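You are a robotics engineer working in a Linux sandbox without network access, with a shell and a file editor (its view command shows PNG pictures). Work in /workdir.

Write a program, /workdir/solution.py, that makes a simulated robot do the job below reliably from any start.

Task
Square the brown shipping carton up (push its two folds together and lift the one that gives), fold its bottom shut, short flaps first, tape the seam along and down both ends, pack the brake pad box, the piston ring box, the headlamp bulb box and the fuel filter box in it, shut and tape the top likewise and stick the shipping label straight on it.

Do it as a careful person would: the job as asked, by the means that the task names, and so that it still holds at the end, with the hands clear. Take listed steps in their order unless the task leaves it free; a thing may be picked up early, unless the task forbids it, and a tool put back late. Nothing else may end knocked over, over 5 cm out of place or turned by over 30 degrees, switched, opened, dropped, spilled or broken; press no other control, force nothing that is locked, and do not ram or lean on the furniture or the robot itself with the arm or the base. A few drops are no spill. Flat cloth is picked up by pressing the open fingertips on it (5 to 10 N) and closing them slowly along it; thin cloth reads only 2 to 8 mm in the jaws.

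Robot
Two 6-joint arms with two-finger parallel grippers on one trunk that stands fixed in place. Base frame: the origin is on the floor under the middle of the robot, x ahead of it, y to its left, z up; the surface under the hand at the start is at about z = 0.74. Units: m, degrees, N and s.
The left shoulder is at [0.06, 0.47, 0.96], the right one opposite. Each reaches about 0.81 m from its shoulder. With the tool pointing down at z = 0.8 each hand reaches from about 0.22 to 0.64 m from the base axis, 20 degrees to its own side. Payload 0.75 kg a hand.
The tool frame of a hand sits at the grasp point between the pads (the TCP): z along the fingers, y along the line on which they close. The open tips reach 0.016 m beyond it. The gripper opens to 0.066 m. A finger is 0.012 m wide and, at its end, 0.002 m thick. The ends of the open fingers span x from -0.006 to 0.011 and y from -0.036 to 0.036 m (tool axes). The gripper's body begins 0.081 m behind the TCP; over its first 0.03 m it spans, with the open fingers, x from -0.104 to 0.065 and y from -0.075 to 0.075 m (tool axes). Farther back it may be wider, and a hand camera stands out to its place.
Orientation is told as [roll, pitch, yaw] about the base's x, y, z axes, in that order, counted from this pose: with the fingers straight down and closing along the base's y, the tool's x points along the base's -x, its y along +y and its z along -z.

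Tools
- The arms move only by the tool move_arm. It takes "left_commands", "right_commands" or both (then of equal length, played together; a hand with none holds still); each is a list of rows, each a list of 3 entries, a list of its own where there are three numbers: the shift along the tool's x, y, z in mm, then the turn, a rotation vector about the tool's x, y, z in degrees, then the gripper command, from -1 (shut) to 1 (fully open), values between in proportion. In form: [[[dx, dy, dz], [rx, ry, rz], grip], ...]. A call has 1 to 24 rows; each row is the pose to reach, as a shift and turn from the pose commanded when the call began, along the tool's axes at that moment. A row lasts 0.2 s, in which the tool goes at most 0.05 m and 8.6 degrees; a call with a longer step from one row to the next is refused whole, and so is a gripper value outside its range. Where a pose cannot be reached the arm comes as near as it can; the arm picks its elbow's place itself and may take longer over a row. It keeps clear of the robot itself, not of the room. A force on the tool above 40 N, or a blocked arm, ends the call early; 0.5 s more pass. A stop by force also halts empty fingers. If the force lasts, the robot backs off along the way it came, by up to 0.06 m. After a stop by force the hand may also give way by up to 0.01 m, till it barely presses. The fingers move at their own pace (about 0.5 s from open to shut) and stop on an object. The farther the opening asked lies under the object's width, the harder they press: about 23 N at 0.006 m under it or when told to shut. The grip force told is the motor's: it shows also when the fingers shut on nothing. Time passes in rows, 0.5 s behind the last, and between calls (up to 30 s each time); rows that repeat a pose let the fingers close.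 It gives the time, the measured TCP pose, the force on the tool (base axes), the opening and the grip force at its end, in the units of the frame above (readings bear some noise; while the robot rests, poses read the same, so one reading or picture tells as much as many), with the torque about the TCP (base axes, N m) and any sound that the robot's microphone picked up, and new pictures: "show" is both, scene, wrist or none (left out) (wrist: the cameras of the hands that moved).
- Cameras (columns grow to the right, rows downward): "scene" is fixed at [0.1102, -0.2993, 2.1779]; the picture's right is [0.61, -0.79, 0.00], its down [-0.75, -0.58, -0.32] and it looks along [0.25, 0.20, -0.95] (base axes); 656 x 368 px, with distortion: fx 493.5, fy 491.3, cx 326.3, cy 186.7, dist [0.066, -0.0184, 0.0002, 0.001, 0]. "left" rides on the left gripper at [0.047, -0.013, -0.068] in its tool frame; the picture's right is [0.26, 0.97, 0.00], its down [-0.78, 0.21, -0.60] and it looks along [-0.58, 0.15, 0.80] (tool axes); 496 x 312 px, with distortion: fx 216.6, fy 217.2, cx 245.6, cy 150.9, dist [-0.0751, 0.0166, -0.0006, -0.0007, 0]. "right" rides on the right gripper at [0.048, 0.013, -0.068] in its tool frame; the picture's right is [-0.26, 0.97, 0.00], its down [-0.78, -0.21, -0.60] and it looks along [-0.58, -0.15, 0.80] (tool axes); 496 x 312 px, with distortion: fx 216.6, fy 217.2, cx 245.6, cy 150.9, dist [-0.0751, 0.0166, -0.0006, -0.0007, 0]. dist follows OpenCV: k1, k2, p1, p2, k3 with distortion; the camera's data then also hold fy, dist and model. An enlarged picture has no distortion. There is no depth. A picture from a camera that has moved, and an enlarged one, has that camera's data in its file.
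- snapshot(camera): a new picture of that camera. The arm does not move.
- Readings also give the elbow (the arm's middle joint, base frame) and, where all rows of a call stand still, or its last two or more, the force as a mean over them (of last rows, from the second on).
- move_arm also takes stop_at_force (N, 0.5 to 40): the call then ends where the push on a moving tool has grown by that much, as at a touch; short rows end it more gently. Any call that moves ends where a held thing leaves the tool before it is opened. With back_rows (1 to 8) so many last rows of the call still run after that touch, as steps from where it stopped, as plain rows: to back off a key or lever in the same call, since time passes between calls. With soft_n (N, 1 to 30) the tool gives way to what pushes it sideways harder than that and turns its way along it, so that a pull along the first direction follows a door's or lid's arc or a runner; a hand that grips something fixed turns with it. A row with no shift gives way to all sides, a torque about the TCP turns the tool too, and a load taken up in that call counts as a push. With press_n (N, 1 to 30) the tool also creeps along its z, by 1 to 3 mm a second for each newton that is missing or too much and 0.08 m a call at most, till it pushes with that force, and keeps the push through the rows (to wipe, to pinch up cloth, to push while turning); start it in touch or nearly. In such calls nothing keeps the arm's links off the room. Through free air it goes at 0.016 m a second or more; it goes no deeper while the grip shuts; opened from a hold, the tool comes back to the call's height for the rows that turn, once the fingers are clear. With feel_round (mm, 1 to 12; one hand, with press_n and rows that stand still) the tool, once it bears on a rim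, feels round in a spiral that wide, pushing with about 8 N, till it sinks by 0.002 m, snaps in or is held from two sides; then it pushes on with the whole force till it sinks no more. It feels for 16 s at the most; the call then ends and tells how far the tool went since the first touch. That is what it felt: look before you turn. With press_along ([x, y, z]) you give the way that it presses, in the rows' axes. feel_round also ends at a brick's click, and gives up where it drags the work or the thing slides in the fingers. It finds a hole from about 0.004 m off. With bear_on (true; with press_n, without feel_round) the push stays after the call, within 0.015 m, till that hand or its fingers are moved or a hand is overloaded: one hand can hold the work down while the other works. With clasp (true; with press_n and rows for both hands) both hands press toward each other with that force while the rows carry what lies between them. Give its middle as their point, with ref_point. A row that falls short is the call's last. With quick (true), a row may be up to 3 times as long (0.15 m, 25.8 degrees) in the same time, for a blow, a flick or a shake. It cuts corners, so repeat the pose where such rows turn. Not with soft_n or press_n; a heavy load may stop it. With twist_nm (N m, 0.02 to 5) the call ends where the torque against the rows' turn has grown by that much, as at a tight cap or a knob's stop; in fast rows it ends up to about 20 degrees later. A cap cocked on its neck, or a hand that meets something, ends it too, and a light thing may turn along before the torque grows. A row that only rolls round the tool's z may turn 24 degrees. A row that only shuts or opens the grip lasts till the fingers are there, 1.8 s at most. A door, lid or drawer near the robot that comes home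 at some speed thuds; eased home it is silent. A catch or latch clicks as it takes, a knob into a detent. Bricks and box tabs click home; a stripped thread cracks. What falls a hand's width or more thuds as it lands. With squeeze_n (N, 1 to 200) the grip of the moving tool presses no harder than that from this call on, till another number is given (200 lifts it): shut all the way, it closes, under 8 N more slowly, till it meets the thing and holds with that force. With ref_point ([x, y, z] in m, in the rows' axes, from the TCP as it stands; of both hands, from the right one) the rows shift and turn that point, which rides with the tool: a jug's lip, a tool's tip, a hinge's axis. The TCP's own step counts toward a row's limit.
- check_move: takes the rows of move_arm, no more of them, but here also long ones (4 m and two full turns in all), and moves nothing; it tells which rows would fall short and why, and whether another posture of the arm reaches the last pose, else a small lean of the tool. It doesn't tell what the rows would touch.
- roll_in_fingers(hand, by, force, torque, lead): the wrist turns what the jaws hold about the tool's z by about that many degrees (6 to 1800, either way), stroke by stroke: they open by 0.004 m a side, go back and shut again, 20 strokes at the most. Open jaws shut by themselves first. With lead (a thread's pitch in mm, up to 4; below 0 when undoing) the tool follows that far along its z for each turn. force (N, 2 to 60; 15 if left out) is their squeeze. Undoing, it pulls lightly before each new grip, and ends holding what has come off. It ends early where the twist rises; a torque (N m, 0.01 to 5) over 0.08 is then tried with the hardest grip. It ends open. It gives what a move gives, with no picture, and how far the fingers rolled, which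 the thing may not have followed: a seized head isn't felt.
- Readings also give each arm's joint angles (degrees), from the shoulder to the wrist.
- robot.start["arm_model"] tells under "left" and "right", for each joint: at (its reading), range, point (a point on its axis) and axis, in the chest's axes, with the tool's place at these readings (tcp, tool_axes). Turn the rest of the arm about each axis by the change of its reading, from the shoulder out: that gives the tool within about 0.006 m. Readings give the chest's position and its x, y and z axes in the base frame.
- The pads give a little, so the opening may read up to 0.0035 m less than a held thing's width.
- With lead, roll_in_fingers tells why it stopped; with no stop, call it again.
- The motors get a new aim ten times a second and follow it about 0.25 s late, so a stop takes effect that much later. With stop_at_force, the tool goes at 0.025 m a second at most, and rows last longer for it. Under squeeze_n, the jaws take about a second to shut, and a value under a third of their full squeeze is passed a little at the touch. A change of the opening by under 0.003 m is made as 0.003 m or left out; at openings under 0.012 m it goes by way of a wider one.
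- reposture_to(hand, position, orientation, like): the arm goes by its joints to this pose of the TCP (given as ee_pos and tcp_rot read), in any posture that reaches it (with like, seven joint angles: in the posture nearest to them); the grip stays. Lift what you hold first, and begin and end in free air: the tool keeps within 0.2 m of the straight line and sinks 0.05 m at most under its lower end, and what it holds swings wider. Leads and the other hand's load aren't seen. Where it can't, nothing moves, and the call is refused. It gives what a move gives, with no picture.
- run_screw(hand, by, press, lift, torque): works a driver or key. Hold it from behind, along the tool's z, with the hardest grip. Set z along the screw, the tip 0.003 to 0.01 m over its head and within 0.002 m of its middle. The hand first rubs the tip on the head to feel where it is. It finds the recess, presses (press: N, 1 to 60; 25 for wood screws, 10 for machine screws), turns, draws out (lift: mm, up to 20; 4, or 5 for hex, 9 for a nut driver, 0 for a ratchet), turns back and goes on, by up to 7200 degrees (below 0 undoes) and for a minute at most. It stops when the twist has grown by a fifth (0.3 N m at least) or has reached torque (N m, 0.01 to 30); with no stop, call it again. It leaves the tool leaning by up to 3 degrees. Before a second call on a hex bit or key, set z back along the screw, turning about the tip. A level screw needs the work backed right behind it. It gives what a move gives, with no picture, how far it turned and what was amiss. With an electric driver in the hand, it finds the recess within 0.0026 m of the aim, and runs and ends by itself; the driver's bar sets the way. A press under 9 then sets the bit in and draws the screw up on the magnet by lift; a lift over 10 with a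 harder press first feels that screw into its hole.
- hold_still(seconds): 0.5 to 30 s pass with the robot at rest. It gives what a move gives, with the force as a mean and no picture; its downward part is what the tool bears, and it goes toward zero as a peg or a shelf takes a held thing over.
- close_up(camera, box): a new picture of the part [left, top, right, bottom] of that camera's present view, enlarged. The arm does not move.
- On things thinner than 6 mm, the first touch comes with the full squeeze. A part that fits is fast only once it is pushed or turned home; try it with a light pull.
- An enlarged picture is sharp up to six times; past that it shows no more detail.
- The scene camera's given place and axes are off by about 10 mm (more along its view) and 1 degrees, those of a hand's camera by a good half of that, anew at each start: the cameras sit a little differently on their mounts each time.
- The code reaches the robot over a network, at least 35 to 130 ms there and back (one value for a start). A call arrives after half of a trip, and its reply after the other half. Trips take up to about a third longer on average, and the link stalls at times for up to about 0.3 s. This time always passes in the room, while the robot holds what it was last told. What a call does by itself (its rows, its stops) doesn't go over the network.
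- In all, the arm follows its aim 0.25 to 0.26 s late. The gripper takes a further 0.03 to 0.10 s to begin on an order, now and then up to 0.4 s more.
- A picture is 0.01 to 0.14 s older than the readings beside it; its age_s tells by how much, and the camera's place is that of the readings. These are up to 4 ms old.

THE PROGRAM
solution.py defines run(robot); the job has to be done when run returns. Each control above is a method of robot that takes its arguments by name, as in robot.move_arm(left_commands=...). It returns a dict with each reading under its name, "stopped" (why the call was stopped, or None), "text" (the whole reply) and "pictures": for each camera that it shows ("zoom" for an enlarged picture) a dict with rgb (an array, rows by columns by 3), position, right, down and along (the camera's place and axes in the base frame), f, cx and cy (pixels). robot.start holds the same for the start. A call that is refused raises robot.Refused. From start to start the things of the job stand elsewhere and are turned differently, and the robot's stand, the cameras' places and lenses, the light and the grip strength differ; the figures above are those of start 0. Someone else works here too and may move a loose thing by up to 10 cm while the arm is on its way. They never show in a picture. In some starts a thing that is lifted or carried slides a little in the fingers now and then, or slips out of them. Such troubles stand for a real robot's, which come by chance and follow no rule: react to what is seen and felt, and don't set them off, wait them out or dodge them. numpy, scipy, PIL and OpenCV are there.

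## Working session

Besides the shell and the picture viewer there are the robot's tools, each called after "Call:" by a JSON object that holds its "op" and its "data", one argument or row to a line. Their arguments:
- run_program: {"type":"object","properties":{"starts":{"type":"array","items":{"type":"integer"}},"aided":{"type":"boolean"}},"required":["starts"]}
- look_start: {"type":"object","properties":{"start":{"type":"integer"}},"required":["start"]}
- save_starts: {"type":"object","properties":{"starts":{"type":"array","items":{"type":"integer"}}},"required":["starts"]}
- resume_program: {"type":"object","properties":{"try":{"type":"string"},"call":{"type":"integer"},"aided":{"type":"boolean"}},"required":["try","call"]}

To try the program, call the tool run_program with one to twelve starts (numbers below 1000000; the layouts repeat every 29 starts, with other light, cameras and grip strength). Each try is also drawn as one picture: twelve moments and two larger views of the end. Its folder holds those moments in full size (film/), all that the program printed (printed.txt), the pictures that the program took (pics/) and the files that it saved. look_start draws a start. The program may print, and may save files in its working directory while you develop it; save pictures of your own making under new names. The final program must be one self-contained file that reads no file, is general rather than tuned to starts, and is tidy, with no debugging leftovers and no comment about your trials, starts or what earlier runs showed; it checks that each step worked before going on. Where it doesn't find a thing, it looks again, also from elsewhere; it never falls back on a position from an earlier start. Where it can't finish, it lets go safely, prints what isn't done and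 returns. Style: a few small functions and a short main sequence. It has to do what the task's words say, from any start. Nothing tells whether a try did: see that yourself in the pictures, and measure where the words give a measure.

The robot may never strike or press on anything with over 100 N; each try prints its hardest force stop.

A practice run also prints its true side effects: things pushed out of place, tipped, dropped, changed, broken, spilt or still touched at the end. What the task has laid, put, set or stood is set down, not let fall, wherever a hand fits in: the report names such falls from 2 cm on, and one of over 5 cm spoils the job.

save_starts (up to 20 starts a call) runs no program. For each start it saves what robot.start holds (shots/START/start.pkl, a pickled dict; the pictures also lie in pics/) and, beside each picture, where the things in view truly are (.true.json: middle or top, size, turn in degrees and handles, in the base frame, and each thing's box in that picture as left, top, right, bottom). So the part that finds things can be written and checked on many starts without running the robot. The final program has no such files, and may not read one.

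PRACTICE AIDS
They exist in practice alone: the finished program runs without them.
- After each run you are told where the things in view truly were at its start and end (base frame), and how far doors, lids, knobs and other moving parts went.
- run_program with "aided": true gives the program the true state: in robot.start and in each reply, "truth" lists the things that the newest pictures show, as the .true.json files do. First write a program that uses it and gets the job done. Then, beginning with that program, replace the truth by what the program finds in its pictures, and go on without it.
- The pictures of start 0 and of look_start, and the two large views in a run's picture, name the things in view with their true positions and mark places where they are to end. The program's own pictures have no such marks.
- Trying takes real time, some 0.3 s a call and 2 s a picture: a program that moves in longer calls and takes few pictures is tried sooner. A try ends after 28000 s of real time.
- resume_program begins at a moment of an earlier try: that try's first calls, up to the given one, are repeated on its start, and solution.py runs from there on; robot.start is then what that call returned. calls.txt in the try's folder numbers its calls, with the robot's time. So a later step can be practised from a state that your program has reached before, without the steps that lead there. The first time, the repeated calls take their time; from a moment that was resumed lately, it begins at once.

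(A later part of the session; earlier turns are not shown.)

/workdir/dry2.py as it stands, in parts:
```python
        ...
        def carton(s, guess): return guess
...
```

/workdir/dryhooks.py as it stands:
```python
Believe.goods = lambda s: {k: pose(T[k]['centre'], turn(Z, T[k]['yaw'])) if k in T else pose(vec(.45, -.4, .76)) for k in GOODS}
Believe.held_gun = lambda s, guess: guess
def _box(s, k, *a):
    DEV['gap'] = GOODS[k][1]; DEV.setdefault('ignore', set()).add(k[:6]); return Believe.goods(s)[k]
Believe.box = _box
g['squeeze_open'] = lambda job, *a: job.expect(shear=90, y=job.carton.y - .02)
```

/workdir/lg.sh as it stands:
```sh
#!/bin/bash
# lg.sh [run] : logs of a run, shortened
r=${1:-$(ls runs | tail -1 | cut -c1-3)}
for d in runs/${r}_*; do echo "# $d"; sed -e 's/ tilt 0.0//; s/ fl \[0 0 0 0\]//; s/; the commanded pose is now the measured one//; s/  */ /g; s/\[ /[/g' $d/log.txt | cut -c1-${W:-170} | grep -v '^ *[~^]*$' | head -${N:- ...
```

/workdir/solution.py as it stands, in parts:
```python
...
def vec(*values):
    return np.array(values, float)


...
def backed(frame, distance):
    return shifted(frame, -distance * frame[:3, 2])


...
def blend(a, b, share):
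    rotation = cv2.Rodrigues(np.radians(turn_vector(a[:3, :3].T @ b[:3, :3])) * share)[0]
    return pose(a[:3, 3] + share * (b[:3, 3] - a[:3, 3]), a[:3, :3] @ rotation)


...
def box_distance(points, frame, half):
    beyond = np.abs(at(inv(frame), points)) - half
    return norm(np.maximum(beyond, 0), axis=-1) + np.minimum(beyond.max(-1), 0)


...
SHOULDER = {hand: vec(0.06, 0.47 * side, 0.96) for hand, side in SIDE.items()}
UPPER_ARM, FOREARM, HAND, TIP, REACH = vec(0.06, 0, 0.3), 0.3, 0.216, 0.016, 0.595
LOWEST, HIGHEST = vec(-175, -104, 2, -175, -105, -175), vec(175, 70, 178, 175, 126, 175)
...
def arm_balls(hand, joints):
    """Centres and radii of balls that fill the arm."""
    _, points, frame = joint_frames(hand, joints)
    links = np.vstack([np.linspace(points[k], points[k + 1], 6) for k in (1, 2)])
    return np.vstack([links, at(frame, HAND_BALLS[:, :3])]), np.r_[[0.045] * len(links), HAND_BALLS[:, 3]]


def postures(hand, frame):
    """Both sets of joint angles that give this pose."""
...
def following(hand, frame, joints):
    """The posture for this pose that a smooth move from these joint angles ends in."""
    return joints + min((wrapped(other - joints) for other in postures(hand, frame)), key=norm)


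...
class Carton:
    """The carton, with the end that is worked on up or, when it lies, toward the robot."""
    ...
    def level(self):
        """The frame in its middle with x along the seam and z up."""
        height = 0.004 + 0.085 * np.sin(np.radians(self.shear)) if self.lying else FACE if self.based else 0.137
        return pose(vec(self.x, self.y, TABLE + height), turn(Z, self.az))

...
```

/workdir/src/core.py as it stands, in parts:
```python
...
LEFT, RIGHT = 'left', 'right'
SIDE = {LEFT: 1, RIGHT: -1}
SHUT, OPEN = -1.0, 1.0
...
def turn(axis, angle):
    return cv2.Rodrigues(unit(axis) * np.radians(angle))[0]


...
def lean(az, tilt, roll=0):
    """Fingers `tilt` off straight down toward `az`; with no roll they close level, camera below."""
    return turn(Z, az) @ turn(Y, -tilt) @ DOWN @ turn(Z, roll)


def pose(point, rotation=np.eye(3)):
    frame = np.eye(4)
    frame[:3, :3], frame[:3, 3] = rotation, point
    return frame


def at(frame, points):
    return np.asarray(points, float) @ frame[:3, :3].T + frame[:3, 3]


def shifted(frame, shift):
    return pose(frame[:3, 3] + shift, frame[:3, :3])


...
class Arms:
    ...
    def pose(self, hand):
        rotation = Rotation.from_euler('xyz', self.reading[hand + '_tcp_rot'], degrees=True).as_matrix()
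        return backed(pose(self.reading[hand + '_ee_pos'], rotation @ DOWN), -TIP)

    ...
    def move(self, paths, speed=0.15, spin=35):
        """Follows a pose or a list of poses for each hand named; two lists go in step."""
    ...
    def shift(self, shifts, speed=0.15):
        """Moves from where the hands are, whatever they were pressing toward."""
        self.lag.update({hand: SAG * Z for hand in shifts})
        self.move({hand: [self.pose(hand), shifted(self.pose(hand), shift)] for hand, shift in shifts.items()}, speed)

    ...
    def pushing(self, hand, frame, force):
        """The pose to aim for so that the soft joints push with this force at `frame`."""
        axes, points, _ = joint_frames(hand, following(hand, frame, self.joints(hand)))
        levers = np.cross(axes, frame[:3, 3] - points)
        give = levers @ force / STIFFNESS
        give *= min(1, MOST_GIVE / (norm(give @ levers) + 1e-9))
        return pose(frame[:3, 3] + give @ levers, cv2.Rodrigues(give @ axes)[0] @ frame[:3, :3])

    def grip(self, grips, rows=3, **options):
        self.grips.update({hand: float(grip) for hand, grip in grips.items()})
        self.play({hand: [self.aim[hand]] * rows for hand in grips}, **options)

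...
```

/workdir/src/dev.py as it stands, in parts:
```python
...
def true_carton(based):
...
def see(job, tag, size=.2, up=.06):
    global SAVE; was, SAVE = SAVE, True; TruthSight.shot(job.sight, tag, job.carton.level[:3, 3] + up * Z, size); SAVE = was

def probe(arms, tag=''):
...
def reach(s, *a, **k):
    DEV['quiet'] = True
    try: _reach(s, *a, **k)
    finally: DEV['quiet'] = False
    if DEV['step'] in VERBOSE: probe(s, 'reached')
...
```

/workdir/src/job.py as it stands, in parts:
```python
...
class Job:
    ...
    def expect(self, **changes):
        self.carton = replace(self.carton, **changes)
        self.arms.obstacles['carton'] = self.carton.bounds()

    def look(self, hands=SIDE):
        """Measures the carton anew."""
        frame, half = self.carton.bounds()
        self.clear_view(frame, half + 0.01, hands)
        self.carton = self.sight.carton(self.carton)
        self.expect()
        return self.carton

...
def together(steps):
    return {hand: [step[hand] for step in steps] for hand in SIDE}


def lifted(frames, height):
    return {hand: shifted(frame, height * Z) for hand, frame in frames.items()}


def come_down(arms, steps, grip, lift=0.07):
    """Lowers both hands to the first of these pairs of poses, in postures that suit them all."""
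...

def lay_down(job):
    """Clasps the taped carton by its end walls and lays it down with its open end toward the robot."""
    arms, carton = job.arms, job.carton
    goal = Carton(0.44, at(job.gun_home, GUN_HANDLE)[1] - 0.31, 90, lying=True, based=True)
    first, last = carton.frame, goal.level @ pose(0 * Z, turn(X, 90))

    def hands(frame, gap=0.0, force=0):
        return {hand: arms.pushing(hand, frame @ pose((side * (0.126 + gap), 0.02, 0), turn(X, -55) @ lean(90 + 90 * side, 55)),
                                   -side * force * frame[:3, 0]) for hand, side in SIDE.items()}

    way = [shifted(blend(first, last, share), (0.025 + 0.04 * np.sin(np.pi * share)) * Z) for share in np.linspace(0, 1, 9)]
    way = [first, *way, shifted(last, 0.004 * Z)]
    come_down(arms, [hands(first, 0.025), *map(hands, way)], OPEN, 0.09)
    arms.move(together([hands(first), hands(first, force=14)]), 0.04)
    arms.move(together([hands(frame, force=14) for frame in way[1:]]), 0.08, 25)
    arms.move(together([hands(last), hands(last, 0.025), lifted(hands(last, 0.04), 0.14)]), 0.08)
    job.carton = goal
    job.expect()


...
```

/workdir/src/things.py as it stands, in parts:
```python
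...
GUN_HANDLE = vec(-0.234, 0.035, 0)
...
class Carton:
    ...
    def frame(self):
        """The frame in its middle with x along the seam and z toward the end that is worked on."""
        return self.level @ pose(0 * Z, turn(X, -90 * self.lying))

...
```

Call:
{"op": "resume_program", "data": {
  "try": "086_start17",
  "call": 279,
  "aided": true
}}

```text
start 17: the program ran to its end; ended at 494 s after 166 calls; force stops 0; side effects: none; picture: runs/090_start17/film.png
truly, at the start (base frame, m): brake pad box middle [0.406, -0.43, 0.764], turned 56.0 degrees; brown shipping carton inside top [0.426, 0.155, 0.828], turned -94.0 degrees; piston ring box middle [0.492, -0.48, 0.76], turned 63.0 degrees; headlamp bulb box middle [0.481, -0.3, 0.769], turned 61.0 degrees; fuel filter box middle [0.568, -0.35, 0.768], turned 58.0 degrees; shipping label middle [0.539, 0.524, 0.824], turned -90.0 degrees; brown shipping carton back bottom flap middle [0.364, -0.011, 0.752], turned to 0.0 degrees (shut 90.0, open 0.0); brown shipping carton front bottom flap middle [0.377, 0.159, 0.742], turned to 0.0 degrees (shut 90.0, open 0.0); brown shipping carton left bottom flap middle [0.383, 0.193, 0.749], turned to 0.0 degrees (shut 90.0, open 0.0); brown shipping carton back wall middle [0.458, -0.018, 0.752], turned to 178.0 degrees (shut 90.0, open 0.0); brown shipping carton left wall middle [0.473, 0.187, 0.749], turned to 2.0 degrees (shut 90.0, open 0.0); brown shipping carton back top flap middle [0.551, -0.024, 0.752], turned to 0.0 degrees (shut 90.0, open 0.0); spares board middle [0.492, -0.381, 0.75], turned -30.0 degrees; brown shipping carton left top flap middle [0.562, 0.18, 0.749], turned to 0.0 degrees (shut 90.0, open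 0.0); brown shipping carton front top flap middle [0.564, 0.145, 0.742], turned to 0.0 degrees (shut 90.0, open 0.0)
truly, at the end (base frame, m): brown shipping carton middle [0.382, 0.113, 0.876], turned -141.0 degrees; brake pad box middle [0.406, -0.43, 0.764], turned 56.0 degrees; brown shipping carton inside top [0.436, 0.045, 0.921], turned -141.0 degrees; piston ring box middle [0.492, -0.48, 0.76], turned 63.0 degrees; headlamp bulb box middle [0.481, -0.3, 0.769], turned 61.0 degrees; shipping label middle [0.539, 0.524, 0.824], turned -90.0 degrees; brown shipping carton front bottom flap middle [0.409, 0.079, 0.927], turned to 90.3 degrees (shut 90.0, open 0.0); brown shipping carton back bottom flap middle [0.459, 0.008, 0.927], turned to 89.9 degrees (shut 90.0, open 0.0); brown shipping carton right bottom flap middle [0.374, -0.007, 0.923], turned to 90.0 degrees (shut 90.0, open 0.0); brown shipping carton left bottom flap middle [0.494, 0.094, 0.923], turned to 90.0 degrees (shut 90.0, open 0.0); brown shipping carton back wall middle [0.487, -0.026, 0.876], turned to 92.0 degrees (shut 90.0, open 0.0); brown shipping carton right wall middle [0.34, -0.033, 0.876], turned to 88.0 degrees (shut 90.0, open 0.0); brown shipping carton front top flap middle [0.381, 0.113, 0.783], turned to -1.2 degrees (shut 90.0, open 0.0); brown shipping carton back top flap middle [0.486, -0.025, 0.783], turned to 1.8 degrees (shut 90.0, open 0.0); brown shipping carton right top flap middle [0.34, -0.033, 0.787], turned to -0.0 degrees (shut 90.0, open 0.0); spares board middle [0.492, -0.381, 0.75], turned -30.0 degrees
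truly, parts that move: brown shipping carton back bottom flap turns from 90 (shut) to 0 (open) degrees: 0 at the start, 0 to 90.3 on the way, 89.9 at the end; brown shipping carton front bottom flap turns from 90 (shut) to 0 (open) degrees: 0 at the start, 0 to 90.3 on the way, 90.3 at the end; brown shipping carton left bottom flap turns from 90 (shut) to 0 (open) degrees: 0 at the start, 0 to 90.1 on the way, 90 at the end; brown shipping carton back wall turns from 90 (shut) to 0 (open) degrees: 178 at the start, 92 to 178 on the way, 92 at the end; brown shipping carton left wall turns from 90 (shut) to 0 (open) degrees: 2 at the start, 2 to 88 on the way, 88 at the end; brown shipping carton back top flap turns from 90 (shut) to 0 (open) degrees: 0 at the start, -0.1 to 2.8 on the way, 1.8 at the end; brown shipping carton left top flap turns from 90 (shut) to 0 (open) degrees: 0 at the start, 0 to 0 on the way, 0 at the end; brown shipping carton front top flap turns from 90 (shut) to 0 (open) degrees: 0 at the start, -2.1 to 1.3 on the way, -1.2 at the end
```

```bash
cd /workdir; N=40 ./lg.sh
```

```text
# runs/090_start17
== 9 tip_over call 280 t=336.0
282 look (0.391,0.030) az 38 sh 88 
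-1.0 0 0 hand 20 carton 20 F [-5. 2. 4.]
-1.0 12 0 hand 21 carton 21 F [3. -0. 8.]
-1.0 24 0 hand 14 carton 13 F [-6. 0. 8.]
-1.0 40 0 hand 12 carton 12 F [4. 1. 10.]
-1.0 -12 0 hand 14 carton 13 F [-1. -5. 6.]
-1.0 -24 0 hand 16 carton 17 F [6. -1. 8.]
-1.0 -40 0 hand 26 carton 24 F [-8. 6. 1.]
-1.0 0 12 hand 28 carton 27 F [9. -8. 9.]
-1.0 0 25 hand 22 carton 22 F [-12. 7. 2.]
-1.0 0 40 hand 20 carton 20 F [12. -5. 9.]
1.0 0 0 hand 34 carton 34 F [-5. 4. 1.]
1.0 12 0 hand 12 carton 11 F [4. 3. 9.]
1.0 24 0 hand 12 carton 11 F [-4. -2. 9.]
1.0 40 0 hand 10 carton 10 F [1. 4. 11.]
1.0 -12 0 hand 28 carton 27 F [-10. 8. 1.]
1.0 -24 0 hand 31 carton 0 F [0. -0. 9.]
1.0 -40 0 hand 21 carton 21 F [-5. 2. 4.]
1.0 0 12 hand 29 carton 28 F [-9. 10. 1.]
1.0 0 25 hand 23 carton 22 F [-0. -3. 12.]
1.0 0 40 hand 25 carton 24 F [-9. 10. 2.]
== end call 445 t 494.3
```

```bash
cd /workdir; cat > x7.py <<'E'

def tip_over(job):
    arms, c = job.arms, job.look(); F = c.frame
    def hands(frame, gap=0.0, force=0, tilt=42, roll=0, across=0):
        return {hand: arms.pushing(hand, frame @ pose((side * (0.126 + gap), across, 0), turn(X, roll) @ lean(90 + 90 * side, tilt)),
                                   -side * force * frame[:3, 0]) for hand, side in SIDE.items()}
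    come_down(arms, [hands(c.frame, .025, roll=-30), hands(F, roll=-55)], OPEN, .09)
    for k, (g, o) in enumerate(((OPEN, dict(tilt=42, roll=-20)), (OPEN, dict(tilt=55, roll=-55)), (SHUT, dict(tilt=55, roll=-55)), (SHUT, dict(tilt=42, roll=-40, across=.05)), (SHUT, dict(tilt=55, roll=-55, across=.05)))):
        arms.grip({LEFT: g, RIGHT: g}, 2)
        arms.reach(hands(F, .02, **o))
        arms.move(together([hands(F, **o), hands(F, force=12, **o)]), .04); probe(arms, f'{g} {o} clasp')
        if k == 1: see(job, 'clasp', .3)
        arms.move(hands(shifted(F, .045 * Z), force=12, **o), .04); probe(arms, f'   lift')
        arms.move(hands(F, force=12, **o), .04)
        arms.move(hands(F, .02, **o), .06); arms.robot.snapshot(camera='scene'); F = true_carton(False).frame
STEPS = STEPS[:9] + (tip_over,)
E
./b.py -r 86 9 -x x7.py
```

```text
resume 086_start17 call 279
```

Call:
{"op": "resume_program", "data": {
  "try": "086_start17",
  "call": 279,
  "aided": true
}}

```text
start 17: the program ran to its end; ended at 422 s after 75 calls; force stops 0; side effects: none; picture: runs/091_start17/film.png
truly, at the start (base frame, m): brake pad box middle [0.406, -0.43, 0.764], turned 56.0 degrees; brown shipping carton inside top [0.426, 0.155, 0.828], turned -94.0 degrees; piston ring box middle [0.492, -0.48, 0.76], turned 63.0 degrees; headlamp bulb box middle [0.481, -0.3, 0.769], turned 61.0 degrees; fuel filter box middle [0.568, -0.35, 0.768], turned 58.0 degrees; shipping label middle [0.539, 0.524, 0.824], turned -90.0 degrees; brown shipping carton back bottom flap middle [0.364, -0.011, 0.752], turned to 0.0 degrees (shut 90.0, open 0.0); brown shipping carton front bottom flap middle [0.377, 0.159, 0.742], turned to 0.0 degrees (shut 90.0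, open 0.0); brown shipping carton left bottom flap middle [0.383, 0.193, 0.749], turned to 0.0 degrees (shut 90.0, open 0.0); brown shipping carton back wall middle [0.458, -0.018, 0.752], turned to 178.0 degrees (shut 90.0, open 0.0); brown shipping carton left wall middle [0.473, 0.187, 0.749], turned to 2.0 degrees (shut 90.0, open 0.0); brown shipping carton back top flap middle [0.551, -0.024, 0.752], turned to 0.0 degrees (shut 90.0, open 0.0); spares board middle [0.492, -0.381, 0.75], turned -30.0 degrees; brown shipping carton left top flap middle [0.562, 0.18, 0.749], turned to 0.0 degrees (shut 90.0, open 0.0); brown shipping carton front top flap middle [0.564, 0.145, 0.742], turned to 0.0 degrees (shut 90.0, open 0.0)
truly, at the end (base frame, m): brown shipping carton middle [0.377, 0.107, 0.876], turned -144.0 degrees; brake pad box middle [0.406, -0.43, 0.764], turned 56.0 degrees; brown shipping carton inside top [0.428, 0.037, 0.921], turned -144.0 degrees; piston ring box middle [0.492, -0.48, 0.76], turned 63.0 degrees; headlamp bulb box middle [0.481, -0.3, 0.769], turned 61.0 degrees; fuel filter box middle [0.568, -0.35, 0.768], turned 58.0 degrees; shipping label middle [0.539, 0.524, 0.824], turned -90.0 degrees; brown shipping carton right wall middle [0.327, -0.036, 0.876], turned to 88.0 degrees (shut 90.0, open 0.0); brown shipping carton left wall middle [0.524, 0.107, 0.876], turned to 88.0 degrees (shut 90.0, open 0.0); brown shipping carton right bottom flap middle [0.363, -0.012, 0.923], turned to 89.8 degrees (shut 90.0, open 0.0); brown shipping carton left bottom flap middle [0.488, 0.083, 0.923], turned to 89.8 degrees (shut 90.0, open 0.0); brown shipping carton right top flap middle [0.327, -0.036, 0.787], turned to 0.9 degrees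 (shut 90.0, open 0.0); brown shipping carton left top flap middle [0.524, 0.107, 0.787], turned to 0.4 degrees (shut 90.0, open 0.0); brown shipping carton front bottom flap middle [0.402, 0.072, 0.927], turned to 90.1 degrees (shut 90.0, open 0.0); brown shipping carton front top flap middle [0.377, 0.107, 0.783], turned to 1.0 degrees (shut 90.0, open 0.0); brown shipping carton back bottom flap middle [0.449, -0.002, 0.927], turned to 90.1 degrees (shut 90.0, open 0.0)
truly, parts that move: brown shipping carton back bottom flap turns from 90 (shut) to 0 (open) degrees: 0 at the start, 0 to 90.3 on the way, 90.1 at the end; brown shipping carton front bottom flap turns from 90 (shut) to 0 (open) degrees: 0 at the start, 0 to 90.2 on the way, 90.1 at the end; brown shipping carton left bottom flap turns from 90 (shut) to 0 (open) degrees: 0 at the start, 0 to 90.1 on the way, 89.8 at the end; brown shipping carton back wall turns from 90 (shut) to 0 (open) degrees: 178 at the start, 92 to 178 on the way, 92 at the end; brown shipping carton left wall turns from 90 (shut) to 0 (open) degrees: 2 at the start, 2 to 88 on the way, 88 at the end; brown shipping carton back top flap turns from 90 (shut) to 0 (open) degrees: 0 at the start, -2.9 to 2.8 on the way, 1 at the end; brown shipping carton left top flap turns from 90 (shut) to 0 (open) degrees: 0 at the start, 0 to 0.4 on the way, 0.4 at the end; brown shipping carton front top flap turns from 90 (shut) to 0 (open) degrees: 0 at the start, -2.7 to 2.6 on the way, 1 at the end
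```

```bash
cd /workdir; N=40 ./lg.sh; cp runs/091*/*clasp.png v/a.png
```

```text
# runs/091_start17
== 9 tip_over call 280 t=336.0
282 look (0.391,0.030) az 38 sh 88 
 300 1.0 {'tilt': 42, 'roll': -20} clasp L [115 -2 -9] F[13 -4 -2] g66 R [-123 8 14] F[-16 -3 1] g66 (0.394,0.030) az 39 sh 88 tilt 1.5 z 0.879 
 302 lift L [117 -3 32] F[9 0 -4] g66 R [-121 0 48] F[-9 0 -4] g66 (0.390,0.033) az 37 sh 88 
 312 1.0 {'tilt': 55, 'roll': -55} clasp L [111 1 -15] F[13 -8 -4] g66 R [-123 5 4] F[-11 -1 2] g66 (0.382,0.032) az 37 sh 88 
 316 lift L [112 -2 27] F[8 0 -3] g66 R [-123 8 36] F[-7 0 -5] g66 (0.382,0.032) az 38 sh 88 
 325 -1.0 {'tilt': 55, 'roll': -55} clasp L [112 -1 -10] F[12 -3 -3] g0 R [-123 4 11] F[-14 -4 2] g0 (0.382,0.032) az 37 sh 88 tilt 0.8 z 0.878 
 327 lift L [112 -2 31] F[8 -1 -4] g0 R [-123 4 46] F[-9 0 -4] g0 (0.382,0.032) az 37 sh 88 tilt 0.7 z 0.878 
 337 -1.0 {'tilt': 42, 'roll': -40, 'across': 0.05} clasp L [115 48 4] F[10 -4 -2] g0 R [-121 51 8] F[-13 -3 2] g0 (0.381,0.034) az 36 sh 88 
 339 lift L [110 50 47] F[7 -1 -3] g0 R [-122 50 41] F[-5 1 -4] g0 (0.383,0.033) az 36 sh 88 
 349 -1.0 {'tilt': 55, 'roll': -55, 'across': 0.05} clasp L [114 76 -14] F[9 0 -3] g0 R [-120 79 6] F[-15 -4 2] g0 (0.428,0.035) az 36 sh 88 tilt 1.1 z 0.878 
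 351 lift L [115 75 28] F[11 -1 -4] g0 R [-120 80 36] F[-10 0 -4] g0 (0.428,0.036) az 35 sh 88 
== end call 354 t 422.1
```

View /workdir/v/a.png

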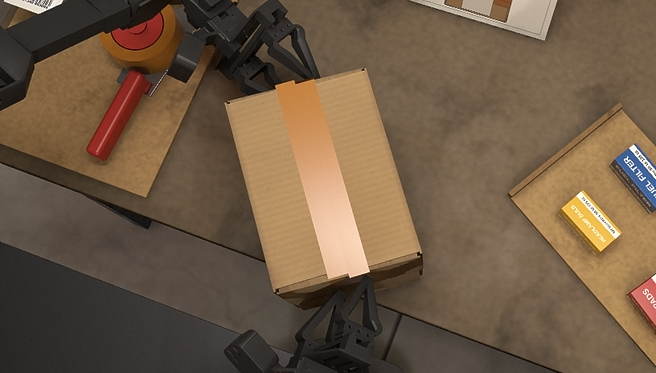

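```bash
cd /workdir; cat > x7.py <<'E'

MOST_GIVE = .068
def tip_over(job):
    arms, c = job.arms, job.look(); F = c.frame
    def hands(frame, gap=0.0, force=0, tilt=42, roll=0, across=0, up=0):
        return {hand: arms.pushing(hand, frame @ pose((side * (0.126 + gap), across, up), turn(X, roll) @ lean(90 + 90 * side, tilt)),
                                   -side * force * frame[:3, 0]) for hand, side in SIDE.items()}
    come_down(arms, [hands(c.frame, .025, roll=-30), hands(F, roll=-55)], OPEN, .09)
    for k, (g, f, o) in enumerate(((SHUT, 22, dict(tilt=45, roll=-40)), (SHUT, 12, dict(tilt=66, roll=-55)), (SHUT, 6, dict(tilt=66, roll=-55)), (SHUT, 12, dict(tilt=30, roll=-20)), (SHUT, 12, dict(tilt=42, roll=-20, up=-.03)))):
        arms.grip({LEFT: g, RIGHT: g}, 2)
        arms.reach(hands(F, .02, **o))
        arms.move(together([hands(F, **o), hands(F, force=f, **o)]), .04); probe(arms, f'{g} {f} {o} clasp')
        for h in (.015, .03, .045):
            arms.move(hands(shifted(F, h * Z), force=f, **o), .02); probe(arms, f'   lift')
        arms.move(hands(F, force=f, **o), .04)
        arms.move(hands(F, .02, **o), .06); arms.robot.snapshot(camera='scene'); F = true_carton(False).frame
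STEPS = STEPS[:9] + (tip_over,)
E
./b.py -r 86 9 -x x7.py
```

```text
resume 086_start17 call 279
```

Call:
{"op": "resume_program", "data": {
  "try": "086_start17",
  "call": 279,
  "aided": true
}}

```text
start 17: the program ran to its end; ended at 435 s after 91 calls; force stops 0; side effects: none; picture: runs/092_start17/film.png
truly, at the start (base frame, m): brake pad box middle [0.406, -0.43, 0.764], turned 56.0 degrees; brown shipping carton inside top [0.426, 0.155, 0.828], turned -94.0 degrees; piston ring box middle [0.492, -0.48, 0.76], turned 63.0 degrees; headlamp bulb box middle [0.481, -0.3, 0.769], turned 61.0 degrees; fuel filter box middle [0.568, -0.35, 0.768], turned 58.0 degrees; shipping label middle [0.539, 0.524, 0.824], turned -90.0 degrees; brown shipping carton back bottom flap middle [0.364, -0.011, 0.752], turned to 0.0 degrees (shut 90.0, open 0.0); brown shipping carton front bottom flap middle [0.377, 0.159, 0.742], turned to 0.0 degrees (shut 90.0, open 0.0); brown shipping carton left bottom flap middle [0.383, 0.193, 0.749], turned to 0.0 degrees (shut 90.0, open 0.0); brown shipping carton back wall middle [0.458, -0.018, 0.752], turned to 178.0 degrees (shut 90.0, open 0.0); brown shipping carton left wall middle [0.473, 0.187, 0.749], turned to 2.0 degrees (shut 90.0, open 0.0); brown shipping carton back top flap middle [0.551, -0.024, 0.752], turned to 0.0 degrees (shut 90.0, open 0.0); spares board middle [0.492, -0.381, 0.75], turned -30.0 degrees; brown shipping carton left top flap middle [0.562, 0.18, 0.749], turned to 0.0 degrees (shut 90.0, open 0.0); brown shipping carton front top flap middle [0.564, 0.145, 0.742], turned to 0.0 degrees (shut 90.0, open 0.0)
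truly, at the end (base frame, m): brown shipping carton middle [0.371, 0.126, 0.876], turned -149.0 degrees; brake pad box middle [0.406, -0.43, 0.764], turned 56.0 degrees; brown shipping carton inside top [0.416, 0.052, 0.921], turned -149.0 degrees; piston ring box middle [0.492, -0.48, 0.76], turned 63.0 degrees; headlamp bulb box middle [0.481, -0.3, 0.769], turned 61.0 degrees; fuel filter box middle [0.568, -0.35, 0.768], turned 58.0 degrees; shipping label middle [0.539, 0.524, 0.824], turned -90.0 degrees; brown shipping carton right wall middle [0.31, -0.013, 0.876], turned to 87.9 degrees (shut 90.0, open 0.0); brown shipping carton left wall middle [0.518, 0.114, 0.876], turned to 87.9 degrees (shut 90.0, open 0.0); brown shipping carton right top flap middle [0.31, -0.013, 0.787], turned to -0.0 degrees (shut 90.0, open 0.0); brown shipping carton left bottom flap middle [0.48, 0.093, 0.923], turned to 89.8 degrees (shut 90.0, open 0.0); brown shipping carton right bottom flap middle [0.347, 0.009, 0.923], turned to 89.8 degrees (shut 90.0, open 0.0); brown shipping carton back bottom flap middle [0.434, 0.012, 0.927], turned to 90.0 degrees (shut 90.0, open 0.0); brown shipping carton back wall middle [0.456, -0.025, 0.876], turned to 92.1 degrees (shut 90.0, open 0.0); brown shipping carton front bottom flap middle [0.393, 0.09, 0.927], turned to 90.1 degrees (shut 90.0, open 0.0); brown shipping carton back top flap middle [0.456, -0.025, 0.783], turned to -0.3 degrees (shut 90.0, open 0.0)
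truly, parts that move: brown shipping carton back bottom flap turns from 90 (shut) to 0 (open) degrees: 0 at the start, 0 to 90.3 on the way, 90 at the end; brown shipping carton front bottom flap turns from 90 (shut) to 0 (open) degrees: 0 at the start, 0 to 90.2 on the way, 90.1 at the end; brown shipping carton left bottom flap turns from 90 (shut) to 0 (open) degrees: 0 at the start, 0 to 90.2 on the way, 89.8 at the end; brown shipping carton back wall turns from 90 (shut) to 0 (open) degrees: 178 at the start, 92 to 178 on the way, 92.1 at the end; brown shipping carton left wall turns from 90 (shut) to 0 (open) degrees: 2 at the start, 2 to 88 on the way, 87.9 at the end; brown shipping carton back top flap turns from 90 (shut) to 0 (open) degrees: 0 at the start, -2.4 to 0 on the way, -0.3 at the end; brown shipping carton left top flap turns from 90 (shut) to 0 (open) degrees: 0 at the start, 0 to 0 on the way, 0 at the end; brown shipping carton front top flap turns from 90 (shut) to 0 (open) degrees: 0 at the start, -1.2 to 1.3 on the way, 0.7 at the end
```

```bash
cd /workdir; N=40 ./lg.sh
```

```text
# runs/092_start17
== 9 tip_over call 280 t=336.0
282 look (0.391,0.030) az 38 sh 88 
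 299 -1.0 22 {'tilt': 45, 'roll': -40} clasp L [113 -3 5] F[14 1 -2] g0 R [-123 3 12] F[-20 -3 2] g0 (0.399,0.038) az 38 sh 88 
 301 lift L [113 -3 14] F[14 -1 -4] g0 R [-123 4 15] F[-16 0 -5] g0 
 303 lift L [113 -5 28] F[14 -1 -5] g0 R [-123 4 31] F[-14 0 -4] g0 (0.400,0.038) az 38 sh 88 
 305 lift L [99 -4 51] F[9 0 0] g0 R [-119 -3 50] F[-10 0 -4] g0 (0.400,0.038) az 36 sh 88 
 314 -1.0 12 {'tilt': 66, 'roll': -55} clasp L [112 1 -3] F[13 -3 1] g0 R [-123 -3 1] F[-11 -4 0] g0 (0.420,0.054) az 33 sh 88 
 316 lift L [112 1 8] F[1 8 0] g0 R [-124 -3 7] F[-6 1 -5] g0 (0.420,0.055) az 33 sh 88 tilt 1.1 z 0.885 
 318 lift L [112 0 22] F[10 -3 -2] g0 R [-123 -3 21] F[-7 2 -6] g0 (0.420,0.055) az 33 sh 88 tilt 1.1 z 0.899 
 320 lift L [112 0 39] F[2 8 -1] g0 R [-123 -3 35] F[-7 1 -5] g0 (0.420,0.056) az 33 sh 88 tilt 1.9 z 0.915 
 330 -1.0 6 {'tilt': 66, 'roll': -55} clasp L [112 -6 -2] F[1 2 1] g0 R [-123 8 16] F[-3 -2 3] g0 (0.418,0.051) az 33 sh 88 
 332 lift L [112 -5 9] F[-4 8 0] g0 (0.418,0.051) az 33 sh 88 tilt 2.4 z 0.883 
 334 lift L [112 -6 27] F[-8 10 3] g0 R [-124 8 32] F[-1 0 -4] g0 (0.419,0.050) az 33 sh 88 tilt 3.2 z 0.899 
 336 lift L [112 -6 34] F[4 -4 -2] g0 R [-124 8 47] F[-2 0 -4] g0 (0.419,0.051) az 33 sh 88 tilt 2.0 z 0.91 
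 346 -1.0 12 {'tilt': 30, 'roll': -20} clasp L [116 -6 -3] F[10 4 -2] g0 R [-123 1 15] F[-14 -2 1] g0 (0.422,0.052) az 33 sh 88 tilt 1.2 z 0.879 
 348 lift L [116 -5 4] F[10 1 -3] g0 R [-123 -2 18] F[-13 0 -4] g0 (0.421,0.053) az 33 sh 88 
 350 lift L [116 -5 20] F[10 3 -3] g0 R [-123 -1 31] F[-10 0 -5] g0 (0.422,0.052) az 33 sh 88 
 352 lift L [116 -6 31] F[9 1 -3] g0 R [-123 0 45] F[-11 0 -4] g0 (0.421,0.053) az 33 sh 88 
 361 -1.0 12 {'tilt': 42, 'roll': -20, 'up': -0.03} clasp L [115 -8 -27] F[6 6 0] g0 R [-124 0 -28] F[-14 -3 2] g0 (0.416,0.053) az 32 sh 88 
 363 lift L [115 -6 -25] F[20 -13 -2] g0 R [-124 0 -26] F[-9 0 -5] g0 (0.415,0.052) az 32 sh 88 
 365 lift L [115 -6 -14] F[10 -1 -4] g0 R [-123 0 -13] F[-11 0 -5] g0 (0.415,0.053) az 32 sh 88 
 367 lift L [115 -7 6] F[17 -13 -2] g0 R [-124 1 3] F[-9 0 -5] g0 (0.416,0.053) az 32 sh 88 
== end call 370 t 434.9
```

```bash
cd /workdir
python3 - <<'E'
p='/workdir/src/job.py'; s=open(p).read()
s=s.replace("pose((side * (0.126 + gap), 0.02, 0), turn(X, -55) @ lean(90 + 90 * side, 55))","pose((side * (0.126 + gap), 0.035, 0), turn(X, -55) @ lean(90 + 90 * side, 72))")
s=s.replace("hands(first, force=14)","hands(first, force=9)").replace("hands(frame, force=14)","hands(frame, force=9)")
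open(p,'w').write(s)
E
./b.py -l 10; sed -i 's/^ALL, ERR, TIMES = .*/ALL, ERR, TIMES = {}, {}, []/' dry2.py; python3 dry2.py 0 13 15 17 22 23 25 27 28 | grep -E "tip_over|ERR|stand_up"
```

```text
tip_over: l limit q4 x6: -1@28 -1@27 -1@23 -1@22
tip_over: r hits stand x8: 8@23 8@22 8@17 8@15
tip_over: r jump x6: 34@15 32@13 31@22 30@23
tip_over: l leans x2: 6@15 3@13
stand_up: l leans x1: 3@15
tip_over: l limit q5 x1: 0@28
```

```bash
cd /workdir; cat > k3.py <<'E'
exec(open('/workdir/solution.py').read())
import builtins; P=builtins.print
stand=(pose(vec(-.1,0,.74)),vec(.26,.6,.093))
cases=((dict(x=.39,y=.023,az=41.4),.358),(dict(x=.39,y=-.039,az=38),.196),(dict(x=.435,y=.063,az=47.6),.36),(dict(x=.39,y=.047,az=43),.41))
for hand,side in SIDE.items():
  for spin,tilt in ((0,70),(0,76),(180,58),(180,66)):
    for roll in (-70,-55,-40,-25,-10):
      res=[]
      for place,hy in cases:
        first=Carton(**place).frame; last=Carton(.44,hy-.31,90,lying=True,based=True).level@pose(0*Z,turn(X,90))
        way=[first]+[shifted(blend(first,last,u),(.025+.04*np.sin(np.pi*u))*Z) for u in np.linspace(0,1,13)]+[last]
        path=[f@pose((side*.126,.035,0),turn(X,roll)@lean(90+90*side,tilt,spin)) for f in way]
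        best=None
        for q in postures(hand,path[0]):
            qs=[]
            for f in path: q=following(hand,f,q); qs.append(q)
            qs=np.array(qs); room=min((qs-LOWEST).min(),(HIGHEST-qs).min())
            cl=min((box_distance(c,*stand)-r).min() for c,r in (arm_balls(hand,q) for q in qs))
            low=min((c[:,2]-r)[12:].min() for c,r in (arm_balls(hand,q) for q in qs[-3:]))
            span=max(norm(backed(f,HAND)[:3,3]-SHOULDER[hand]) for f in path)
            r=(room,abs(qs[:,4]).min(),cl*1000,low*1000,-span*1000)
            if best is None or r>best: best=r
        res.append(best)
      r=np.min(res,0)
      if r[0]>0: P(hand,spin,tilt,roll,'room %.0f min5 %.0f stand %.0f low %.0f span %.0f'%tuple(r))
E
python3 k3.py
```

```text
left 0 70 -70 room 4 min5 59 stand 82 low 838 span -574
left 0 70 -55 room 4 min5 65 stand 82 low 837 span -580
left 0 70 -40 room 1 min5 71 stand 82 low 820 span -591
left 180 58 -70 room 15 min5 58 stand 82 low 830 span -530
left 180 58 -55 room 16 min5 68 stand 82 low 830 span -540
left 180 58 -40 room 15 min5 76 stand 82 low 832 span -559
left 180 58 -25 room 9 min5 84 stand 82 low 813 span -583
left 180 66 -70 room 8 min5 58 stand 82 low 811 span -559
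left 180 66 -55 room 9 min5 65 stand 82 low 814 span -567
left 180 66 -40 room 6 min5 72 stand 82 low 819 span -580
left 180 66 -25 room 1 min5 78 stand 82 low 806 span -597
right 0 70 -70 room 26 min5 10 stand -22 low 838 span -472
right 0 70 -55 room 22 min5 10 stand -6 low 837 span -488
right 0 70 -40 room 16 min5 8 stand 12 low 820 span -501
right 0 70 -25 room 11 min5 11 stand 19 low 803 span -512
right 0 70 -10 room 7 min5 14 stand 20 low 789 span -520
right 0 76 -70 room 24 min5 20 stand -26 low 826 span -464
right 0 76 -55 room 21 min5 20 stand -13 low 827 span -475
right 0 76 -40 room 17 min5 19 stand 3 low 812 span -485
right 0 76 -25 room 13 min5 21 stand 10 low 798 span -493
right 0 76 -10 room 10 min5 23 stand 8 low 787 span -499
```

```bash
cd /workdir; python3 - <<'E'
p='/workdir/src/job.py'; s=open(p).read()
a=s.index("    def hands(frame, gap=0.0, force=0):"); b=s.index("    way = [shifted(blend(first, last")
s=s[:a]+'''    # Fingertips hold only when they stand nearly square to the card.
    aims = {LEFT: turn(X, -55) @ lean(180, 64, 180), RIGHT: turn(X, -32) @ lean(0, 74)}

    def hands(frame, gap=0.0, force=0):
        return {hand: arms.pushing(hand, frame @ pose((side * (0.126 + gap), 0.03, 0.01), aims[hand]), -side * force * frame[:3, 0])
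                for hand, side in SIDE.items()}

'''+s[b:]
open(p,'w').write(s)
E
./b.py -r 86 9 -l 11 -v tip_over -c 12
```

```text
resume 086_start17 call 279
```

Call:
{"op": "resume_program", "data": {
  "try": "086_start17",
  "call": 279,
  "aided": true
}}

```text
start 17: the program ran to its end; ended at 459 s after 97 calls; force stops 0; side effects: none; picture: runs/093_start17/film.png
truly, at the start (base frame, m): brake pad box middle [0.406, -0.43, 0.764], turned 56.0 degrees; brown shipping carton inside top [0.426, 0.155, 0.828], turned -94.0 degrees; piston ring box middle [0.492, -0.48, 0.76], turned 63.0 degrees; headlamp bulb box middle [0.481, -0.3, 0.769], turned 61.0 degrees; fuel filter box middle [0.568, -0.35, 0.768], turned 58.0 degrees; shipping label middle [0.539, 0.524, 0.824], turned -90.0 degrees; brown shipping carton back bottom flap middle [0.364, -0.011, 0.752], turned to 0.0 degrees (shut 90.0, open 0.0); brown shipping carton front bottom flap middle [0.377, 0.159, 0.742], turned to 0.0 degrees (shut 90.0, open 0.0); brown shipping carton left bottom flap middle [0.383, 0.193, 0.749], turned to 0.0 degrees (shut 90.0, open 0.0); brown shipping carton back wall middle [0.458, -0.018, 0.752], turned to 178.0 degrees (shut 90.0, open 0.0); brown shipping carton left wall middle [0.473, 0.187, 0.749], turned to 2.0 degrees (shut 90.0, open 0.0); brown shipping carton back top flap middle [0.551, -0.024, 0.752], turned to 0.0 degrees (shut 90.0, open 0.0); spares board middle [0.492, -0.381, 0.75], turned -30.0 degrees; brown shipping carton left top flap middle [0.562, 0.18, 0.749], turned to 0.0 degrees (shut 90.0, open 0.0); brown shipping carton front top flap middle [0.564, 0.145, 0.742], turned to 0.0 degrees (shut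 90.0, open 0.0)
truly, at the end (base frame, m): brown shipping carton middle [0.379, 0.044, 0.792], turned -90.0 degrees; brake pad box middle [0.406, -0.43, 0.764], turned 56.0 degrees; brown shipping carton inside top [0.292, 0.044, 0.748], turned -90.0 degrees; piston ring box middle [0.492, -0.48, 0.76], turned 63.0 degrees; headlamp bulb box middle [0.481, -0.3, 0.769], turned 61.0 degrees; fuel filter box middle [0.568, -0.35, 0.768], turned 58.0 degrees; shipping label middle [0.539, 0.524, 0.824], turned -90.0 degrees; brown shipping carton left top flap middle [0.292, 0.162, 0.882], turned to 1.5 degrees (shut 90.0, open 0.0); brown shipping carton front top flap middle [0.378, 0.044, 0.886], turned to 0.9 degrees (shut 90.0, open 0.0); red tape gun middle [0.483, 0.378, 0.778], turned -3.0 degrees; brown shipping carton left wall middle [0.292, 0.163, 0.792], turned to 88.0 degrees (shut 90.0, open 0.0); brown shipping carton left bottom flap middle [0.294, 0.12, 0.745], turned to 89.9 degrees (shut 90.0, open 0.0); brown shipping carton back top flap middle [0.205, 0.038, 0.886], turned to 0.2 degrees (shut 90.0, open 0.0); tape board middle [0.479, 0.442, 0.75], turned -90.0 degrees; brown shipping carton front bottom flap middle [0.336, 0.044, 0.742], turned to 90.2 degrees (shut 90.0, open 0.0); brown shipping carton right top flap middle [0.292, -0.079, 0.882], turned to 1.8 degrees (shut 90.0, open 0.0)
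truly, parts that move: brown shipping carton back bottom flap turns from 90 (shut) to 0 (open) degrees: 0 at the start, 0 to 90.3 on the way, 90.2 at the end; brown shipping carton front bottom flap turns from 90 (shut) to 0 (open) degrees: 0 at the start, 0 to 90.2 on the way, 90.2 at the end; brown shipping carton left bottom flap turns from 90 (shut) to 0 (open) degrees: 0 at the start, 0 to 90.1 on the way, 89.9 at the end; brown shipping carton back wall turns from 90 (shut) to 0 (open) degrees: 178 at the start, 92 to 178 on the way, 92 at the end; brown shipping carton left wall turns from 90 (shut) to 0 (open) degrees: 2 at the start, 2 to 88 on the way, 88 at the end; brown shipping carton back top flap turns from 90 (shut) to 0 (open) degrees: 0 at the start, -0.1 to 0.4 on the way, 0.2 at the end; brown shipping carton left top flap turns from 90 (shut) to 0 (open) degrees: 0 at the start, 0 to 1.5 on the way, 1.5 at the end; brown shipping carton front top flap turns from 90 (shut) to 0 (open) degrees: 0 at the start, 0 to 1.3 on the way, 0.9 at the end
```

```bash
cd /workdir; N=40 ./lg.sh
```

```text
# runs/093_start17
== 9 tip_over call 280 t=336.0
282 look (0.391,0.030) az 38 sh 88 
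 284 L [239 240 23] F[0 -1 -4] g66 R [-41 -172 131] F[-5 1 -2] g66 (0.391,0.030) az 38 sh 88 
 294 reached L [150 30 65] F[-7 9 1] g66 R [-151 30 65] F[1 1 3] g66 
 297 reached L [151 29 14] F[-2 3 2] g66 R [-152 29 8] F[0 0 3] g66 
 299 L [121 30 -1] F[9 -3 -4] g66 R [-123 29 9] F[-9 -2 2] g66 (0.388,0.027) az 39 sh 88 
 301 L [123 23 40] F[7 -8 -4] g66 R [-120 27 78] F[-6 -1 -3] g66 (0.415,0.033) az 59 sh 88 tilt 38.8 z 0.908 
 303 L [122 -27 68] F[1 -7 -1] g66 R [-101 -42 115] F[-5 2 26] g63 (0.408,0.037) az 85 sh 88 lying tilt 15.0 z 0.838 
 305 L [147 -66 -4] F[1 1 2] g66 R [-58 -115 -10] F[0 0 1] g66 (0.338,0.032) az 74 sh 92 fl [0 0 1 0] 
 307 L [206 -57 96] F[-1 0 -4] g66 R [-109 -146 89] F[1 -2 -4] g66 
 309 L [208 -55 110] F[-1 -1 -3] g66 R [-111 -146 104] F[0 1 -4] g66 
311 look (0.338,0.032) az 74 sh 92 based fl [0 0 1 0] 
 313 R [-163 -70 451] F[3 -4 0] g66 (0.338,0.032) az 74 sh 92 based fl [0 0 1 0] 
 323 reached L [151 29 67] F[-2 3 3] g66 R [-151 31 71] F[-3 2 2] g66 
 328 reached L [151 29 48] F[0 1 2] g66 
 330 L [120 33 49] F[7 3 3] g66 R [-124 28 71] F[-9 1 4] g66 (0.336,0.033) az 73 sh 92 based fl [3 1 1 0] 
 332 L [122 -35 132] F[0 2 -2] g66 R [-106 -36 172] F[-4 4 0] g66 (0.318,0.040) az 81 sh 92 based fl [2 2 1 0] 
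 334 L [132 -93 140] F[0 6 0] g66 R [-82 -119 161] F[-4 6 1] g66 
 336 L [134 -103 114] F[1 3 3] g66 R [-76 -133 131] F[-4 5 2] g66 
 338 L [195 -104 216] F[-1 0 -3] g66 R [-127 -157 232] F[0 0 -4] g66 
 340 L [197 -105 230] F[-1 0 -3] g66 R [-129 -157 248] F[0 -1 -4] g66 
343 look (0.318,0.040) az 81 sh 92 based fl [2 2 1 0] 
 345 R [-190 -43 572] F[1 0 -3] g66 
 356 reached L [151 29 105] F[-1 -2 2] g66 R [-152 31 125] F[-3 3 1] g66 
 361 reached L [151 30 49] F[1 2 4] g66 R [-150 30 70] F[-2 0 2] g66 
 363 L [120 36 49] F[6 1 0] g66 R [-124 31 72] F[-9 1 3] g66 (0.317,0.041) az 80 sh 92 based fl [4 2 1 0] 
 365 L [120 -58 134] F[-1 2 -3] g66 R [-109 -38 169] F[-3 4 1] g66 (0.292,0.041) az 90 sh 92 based fl [2 2 1 0] 
 367 L [116 -134 141] F[1 6 0] g66 R [-99 -128 161] F[-2 5 2] g66 
 369 L [116 -147 114] F[2 7 2] g66 R [-96 -143 130] F[-2 6 2] g66 
 371 L [174 -157 214] F[0 0 -3] g66 R [-151 -160 235] F[1 0 -4] g66 
 373 L [176 -158 229] F[0 0 -5] g66 R [-151 -160 250] F[1 -1 -4] g66 
376 look (0.292,0.041) az 90 sh 92 based fl [2 2 1 0] 
ne 1098, in run
 try: step(job)
 File "solution.py", line 858, in tip_over
 job.until(lambda: job.look().lying, lambda: lay_down(job), 'tip the carton over')
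 File "solution.py", line 450, in until
 raise Trouble(f'could not {what}')
<run_path>.Trouble: could not tip the carton over
== end call 376 t 459.2
```

```bash
cd /workdir; cat > k3.py <<'E'
exec(open('/workdir/solution.py').read())
import builtins; P=builtins.print
stand=(pose(vec(-.1,0,.74)),vec(.26,.6,.093))
cases=((dict(x=.39,y=.023,az=41.4),.358),(dict(x=.39,y=-.039,az=38),.196),(dict(x=.435,y=.063,az=47.6),.36),(dict(x=.39,y=.047,az=43),.41))
for hand,side in SIDE.items():
  for spin,tilts in ((0,(72,86,76)),(0,(72,80,76)),(180,(62,80,66)),(180,(62,72,66))):
    for roll in (-70,-55,-40,-25):
      res=[]
      for place,hy in cases:
        first=Carton(**place).frame; mid=Carton(.42,hy-.31,90).frame; last=Carton(.44,hy-.31,90,lying=True,based=True).level@pose(0*Z,turn(X,90))
        way=[first]+[shifted(blend(first,mid,u),.025*Z) for u in np.linspace(0,1,7)]+[shifted(blend(mid,last,u),(.025+.03*np.sin(np.pi*u))*Z) for u in np.linspace(0,1,13)]+[last]
        path=[f@pose((side*.126,.03,0.005),turn(X,roll)@lean(90+90*side,np.interp(k,(1,7,16,21),(tilts[0],tilts[1],tilts[1],tilts[2])),spin)) for k,f in enumerate(way)]
        best=None
        for q in postures(hand,path[0]):
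            qs=[]
            for f in path: q=following(hand,f,q); qs.append(q)
            qs=np.array(qs); room=min((qs-LOWEST).min(),(HIGHEST-qs).min())
            cl=min((box_distance(c,*stand)-r).min() for c,r in (arm_balls(hand,q) for q in qs))
            low=min((c[:,2]-r)[12:].min() for c,r in (arm_balls(hand,q) for q in qs[-3:]))
            span=max(norm(backed(f,HAND)[:3,3]-SHOULDER[hand]) for f in path)
            r=(room,abs(qs[:,4]).min(),cl*1000,low*1000,-span*1000)
            if best is None or r>best: best=r
        res.append(best)
      r=np.min(res,0)
      if r[0]>-5: P(hand,spin,tilts,roll,'room %.0f min5 %.0f stand %.0f low %.0f span %.0f'%tuple(r))
E
python3 k3.py
```

```text
left 0 (72, 86, 76) -70 room 1 min5 62 stand 82 low 821 span -585
left 0 (72, 86, 76) -55 room 0 min5 64 stand 82 low 822 span -591
left 0 (72, 86, 76) -40 room -4 min5 64 stand 82 low 807 span -600
left 0 (72, 80, 76) -70 room 1 min5 56 stand 82 low 821 span -585
left 0 (72, 80, 76) -55 room 0 min5 56 stand 82 low 822 span -591
left 0 (72, 80, 76) -40 room -4 min5 57 stand 82 low 807 span -600
left 180 (62, 80, 66) -70 room 12 min5 56 stand 82 low 806 span -548
left 180 (62, 80, 66) -55 room 12 min5 56 stand 82 low 809 span -558
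left 180 (62, 80, 66) -40 room 10 min5 57 stand 82 low 814 span -574
left 180 (62, 80, 66) -25 room 4 min5 58 stand 82 low 801 span -594
left 180 (62, 72, 66) -70 room 12 min5 46 stand 82 low 806 span -548
left 180 (62, 72, 66) -55 room 12 min5 46 stand 82 low 809 span -558
left 180 (62, 72, 66) -40 room 10 min5 46 stand 82 low 814 span -574
left 180 (62, 72, 66) -25 room 4 min5 47 stand 82 low 801 span -594
right 0 (72, 86, 76) -70 room 19 min5 63 stand -18 low 821 span -469
right 0 (72, 86, 76) -55 room 19 min5 57 stand -3 low 822 span -480
right 0 (72, 86, 76) -40 room 17 min5 51 stand 14 low 807 span -490
right 0 (72, 86, 76) -25 room 14 min5 46 stand 22 low 793 span -498
right 0 (72, 80, 76) -70 room 22 min5 58 stand -18 low 821 span -469
right 0 (72, 80, 76) -55 room 21 min5 56 stand -3 low 822 span -480
right 0 (72, 80, 76) -40 room 17 min5 50 stand 14 low 807 span -490
right 0 (72, 80, 76) -25 room 14 min5 45 stand 22 low 793 span -498
```

```bash
cd /workdir; python3 - <<'E'
p='/workdir/src/job.py'; s=open(p).read()
a=s.index("def lay_down(job):"); b=s.index("def tip_over(job):")
s=s[:a]+'''def clasping(frame, tilt, gap=0.0):
    """Both hands on the end walls; fingertips hold only when they stand nearly square to the card."""
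    aims = {LEFT: turn(X, -50) @ lean(180, tilt - 8, 180), RIGHT: turn(X, -38) @ lean(0, tilt)}
    return {hand: frame @ pose((side * (0.126 + gap), 0.03, 0.005), aims[hand]) for hand, side in SIDE.items()}


def lay_down(job):
    """Clasps the taped carton by its end walls and lays it down with its open end toward the robot."""
    arms, first = job.arms, job.carton.frame
    goal = Carton(0.44, at(job.gun_home, GUN_HANDLE)[1] - 0.31, 90, lying=True, based=True)
    middle, last = replace(goal, x=0.42, lying=False, based=False).frame, goal.level @ pose(0 * Z, turn(X, 90))
    way = [(first, 74)] * 2 + [(shifted(blend(first, middle, share), 0.02 * Z), 74 + 12 * share) for share in (0, 0.3, 0.6, 1)]
    way += [(shifted(blend(middle, last, share), (0.02 + 0.03 * np.sin(np.pi * share)) * Z), 86) for share in (0.2, 0.4, 0.6, 0.8)]
    way += [(shifted(last, 0.015 * Z), 82), (last, 78), (last, 78)]
    come_down(arms, [clasping(first, 74, 0.025), *(clasping(*step) for step in way)], OPEN, 0.09)
    arms.move(clasping(first, 74), 0.04)
    for frame, tilt in way:
        axis, frames = frame[:3, 0], clasping(frame, tilt)
        arms.move({hand: arms.pushing(hand, frames[hand], -9 * side * axis) for hand, side in SIDE.items()}, 0.07, 25)
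        for hand in SIDE:
            error = frames[hand][:3, 3] - arms.pose(hand)[:3, 3]
            arms.lag[hand] += 0.6 * np.clip(error - error @ axis * axis, -0.02, 0.02)
    arms.move(clasping(last, 78), 0.05)
    arms.shift({hand: 0.025 * side * Y for hand, side in SIDE.items()}, 0.05)
    arms.move(lifted(clasping(last, 60, 0.04), 0.13))
    job.carton = goal
    job.expect()


'''+s[b:]
open(p,'w').write(s)
E
./b.py -r 86 9 -l 11 -v tip_over
```

```text
resume 086_start17 call 279
```

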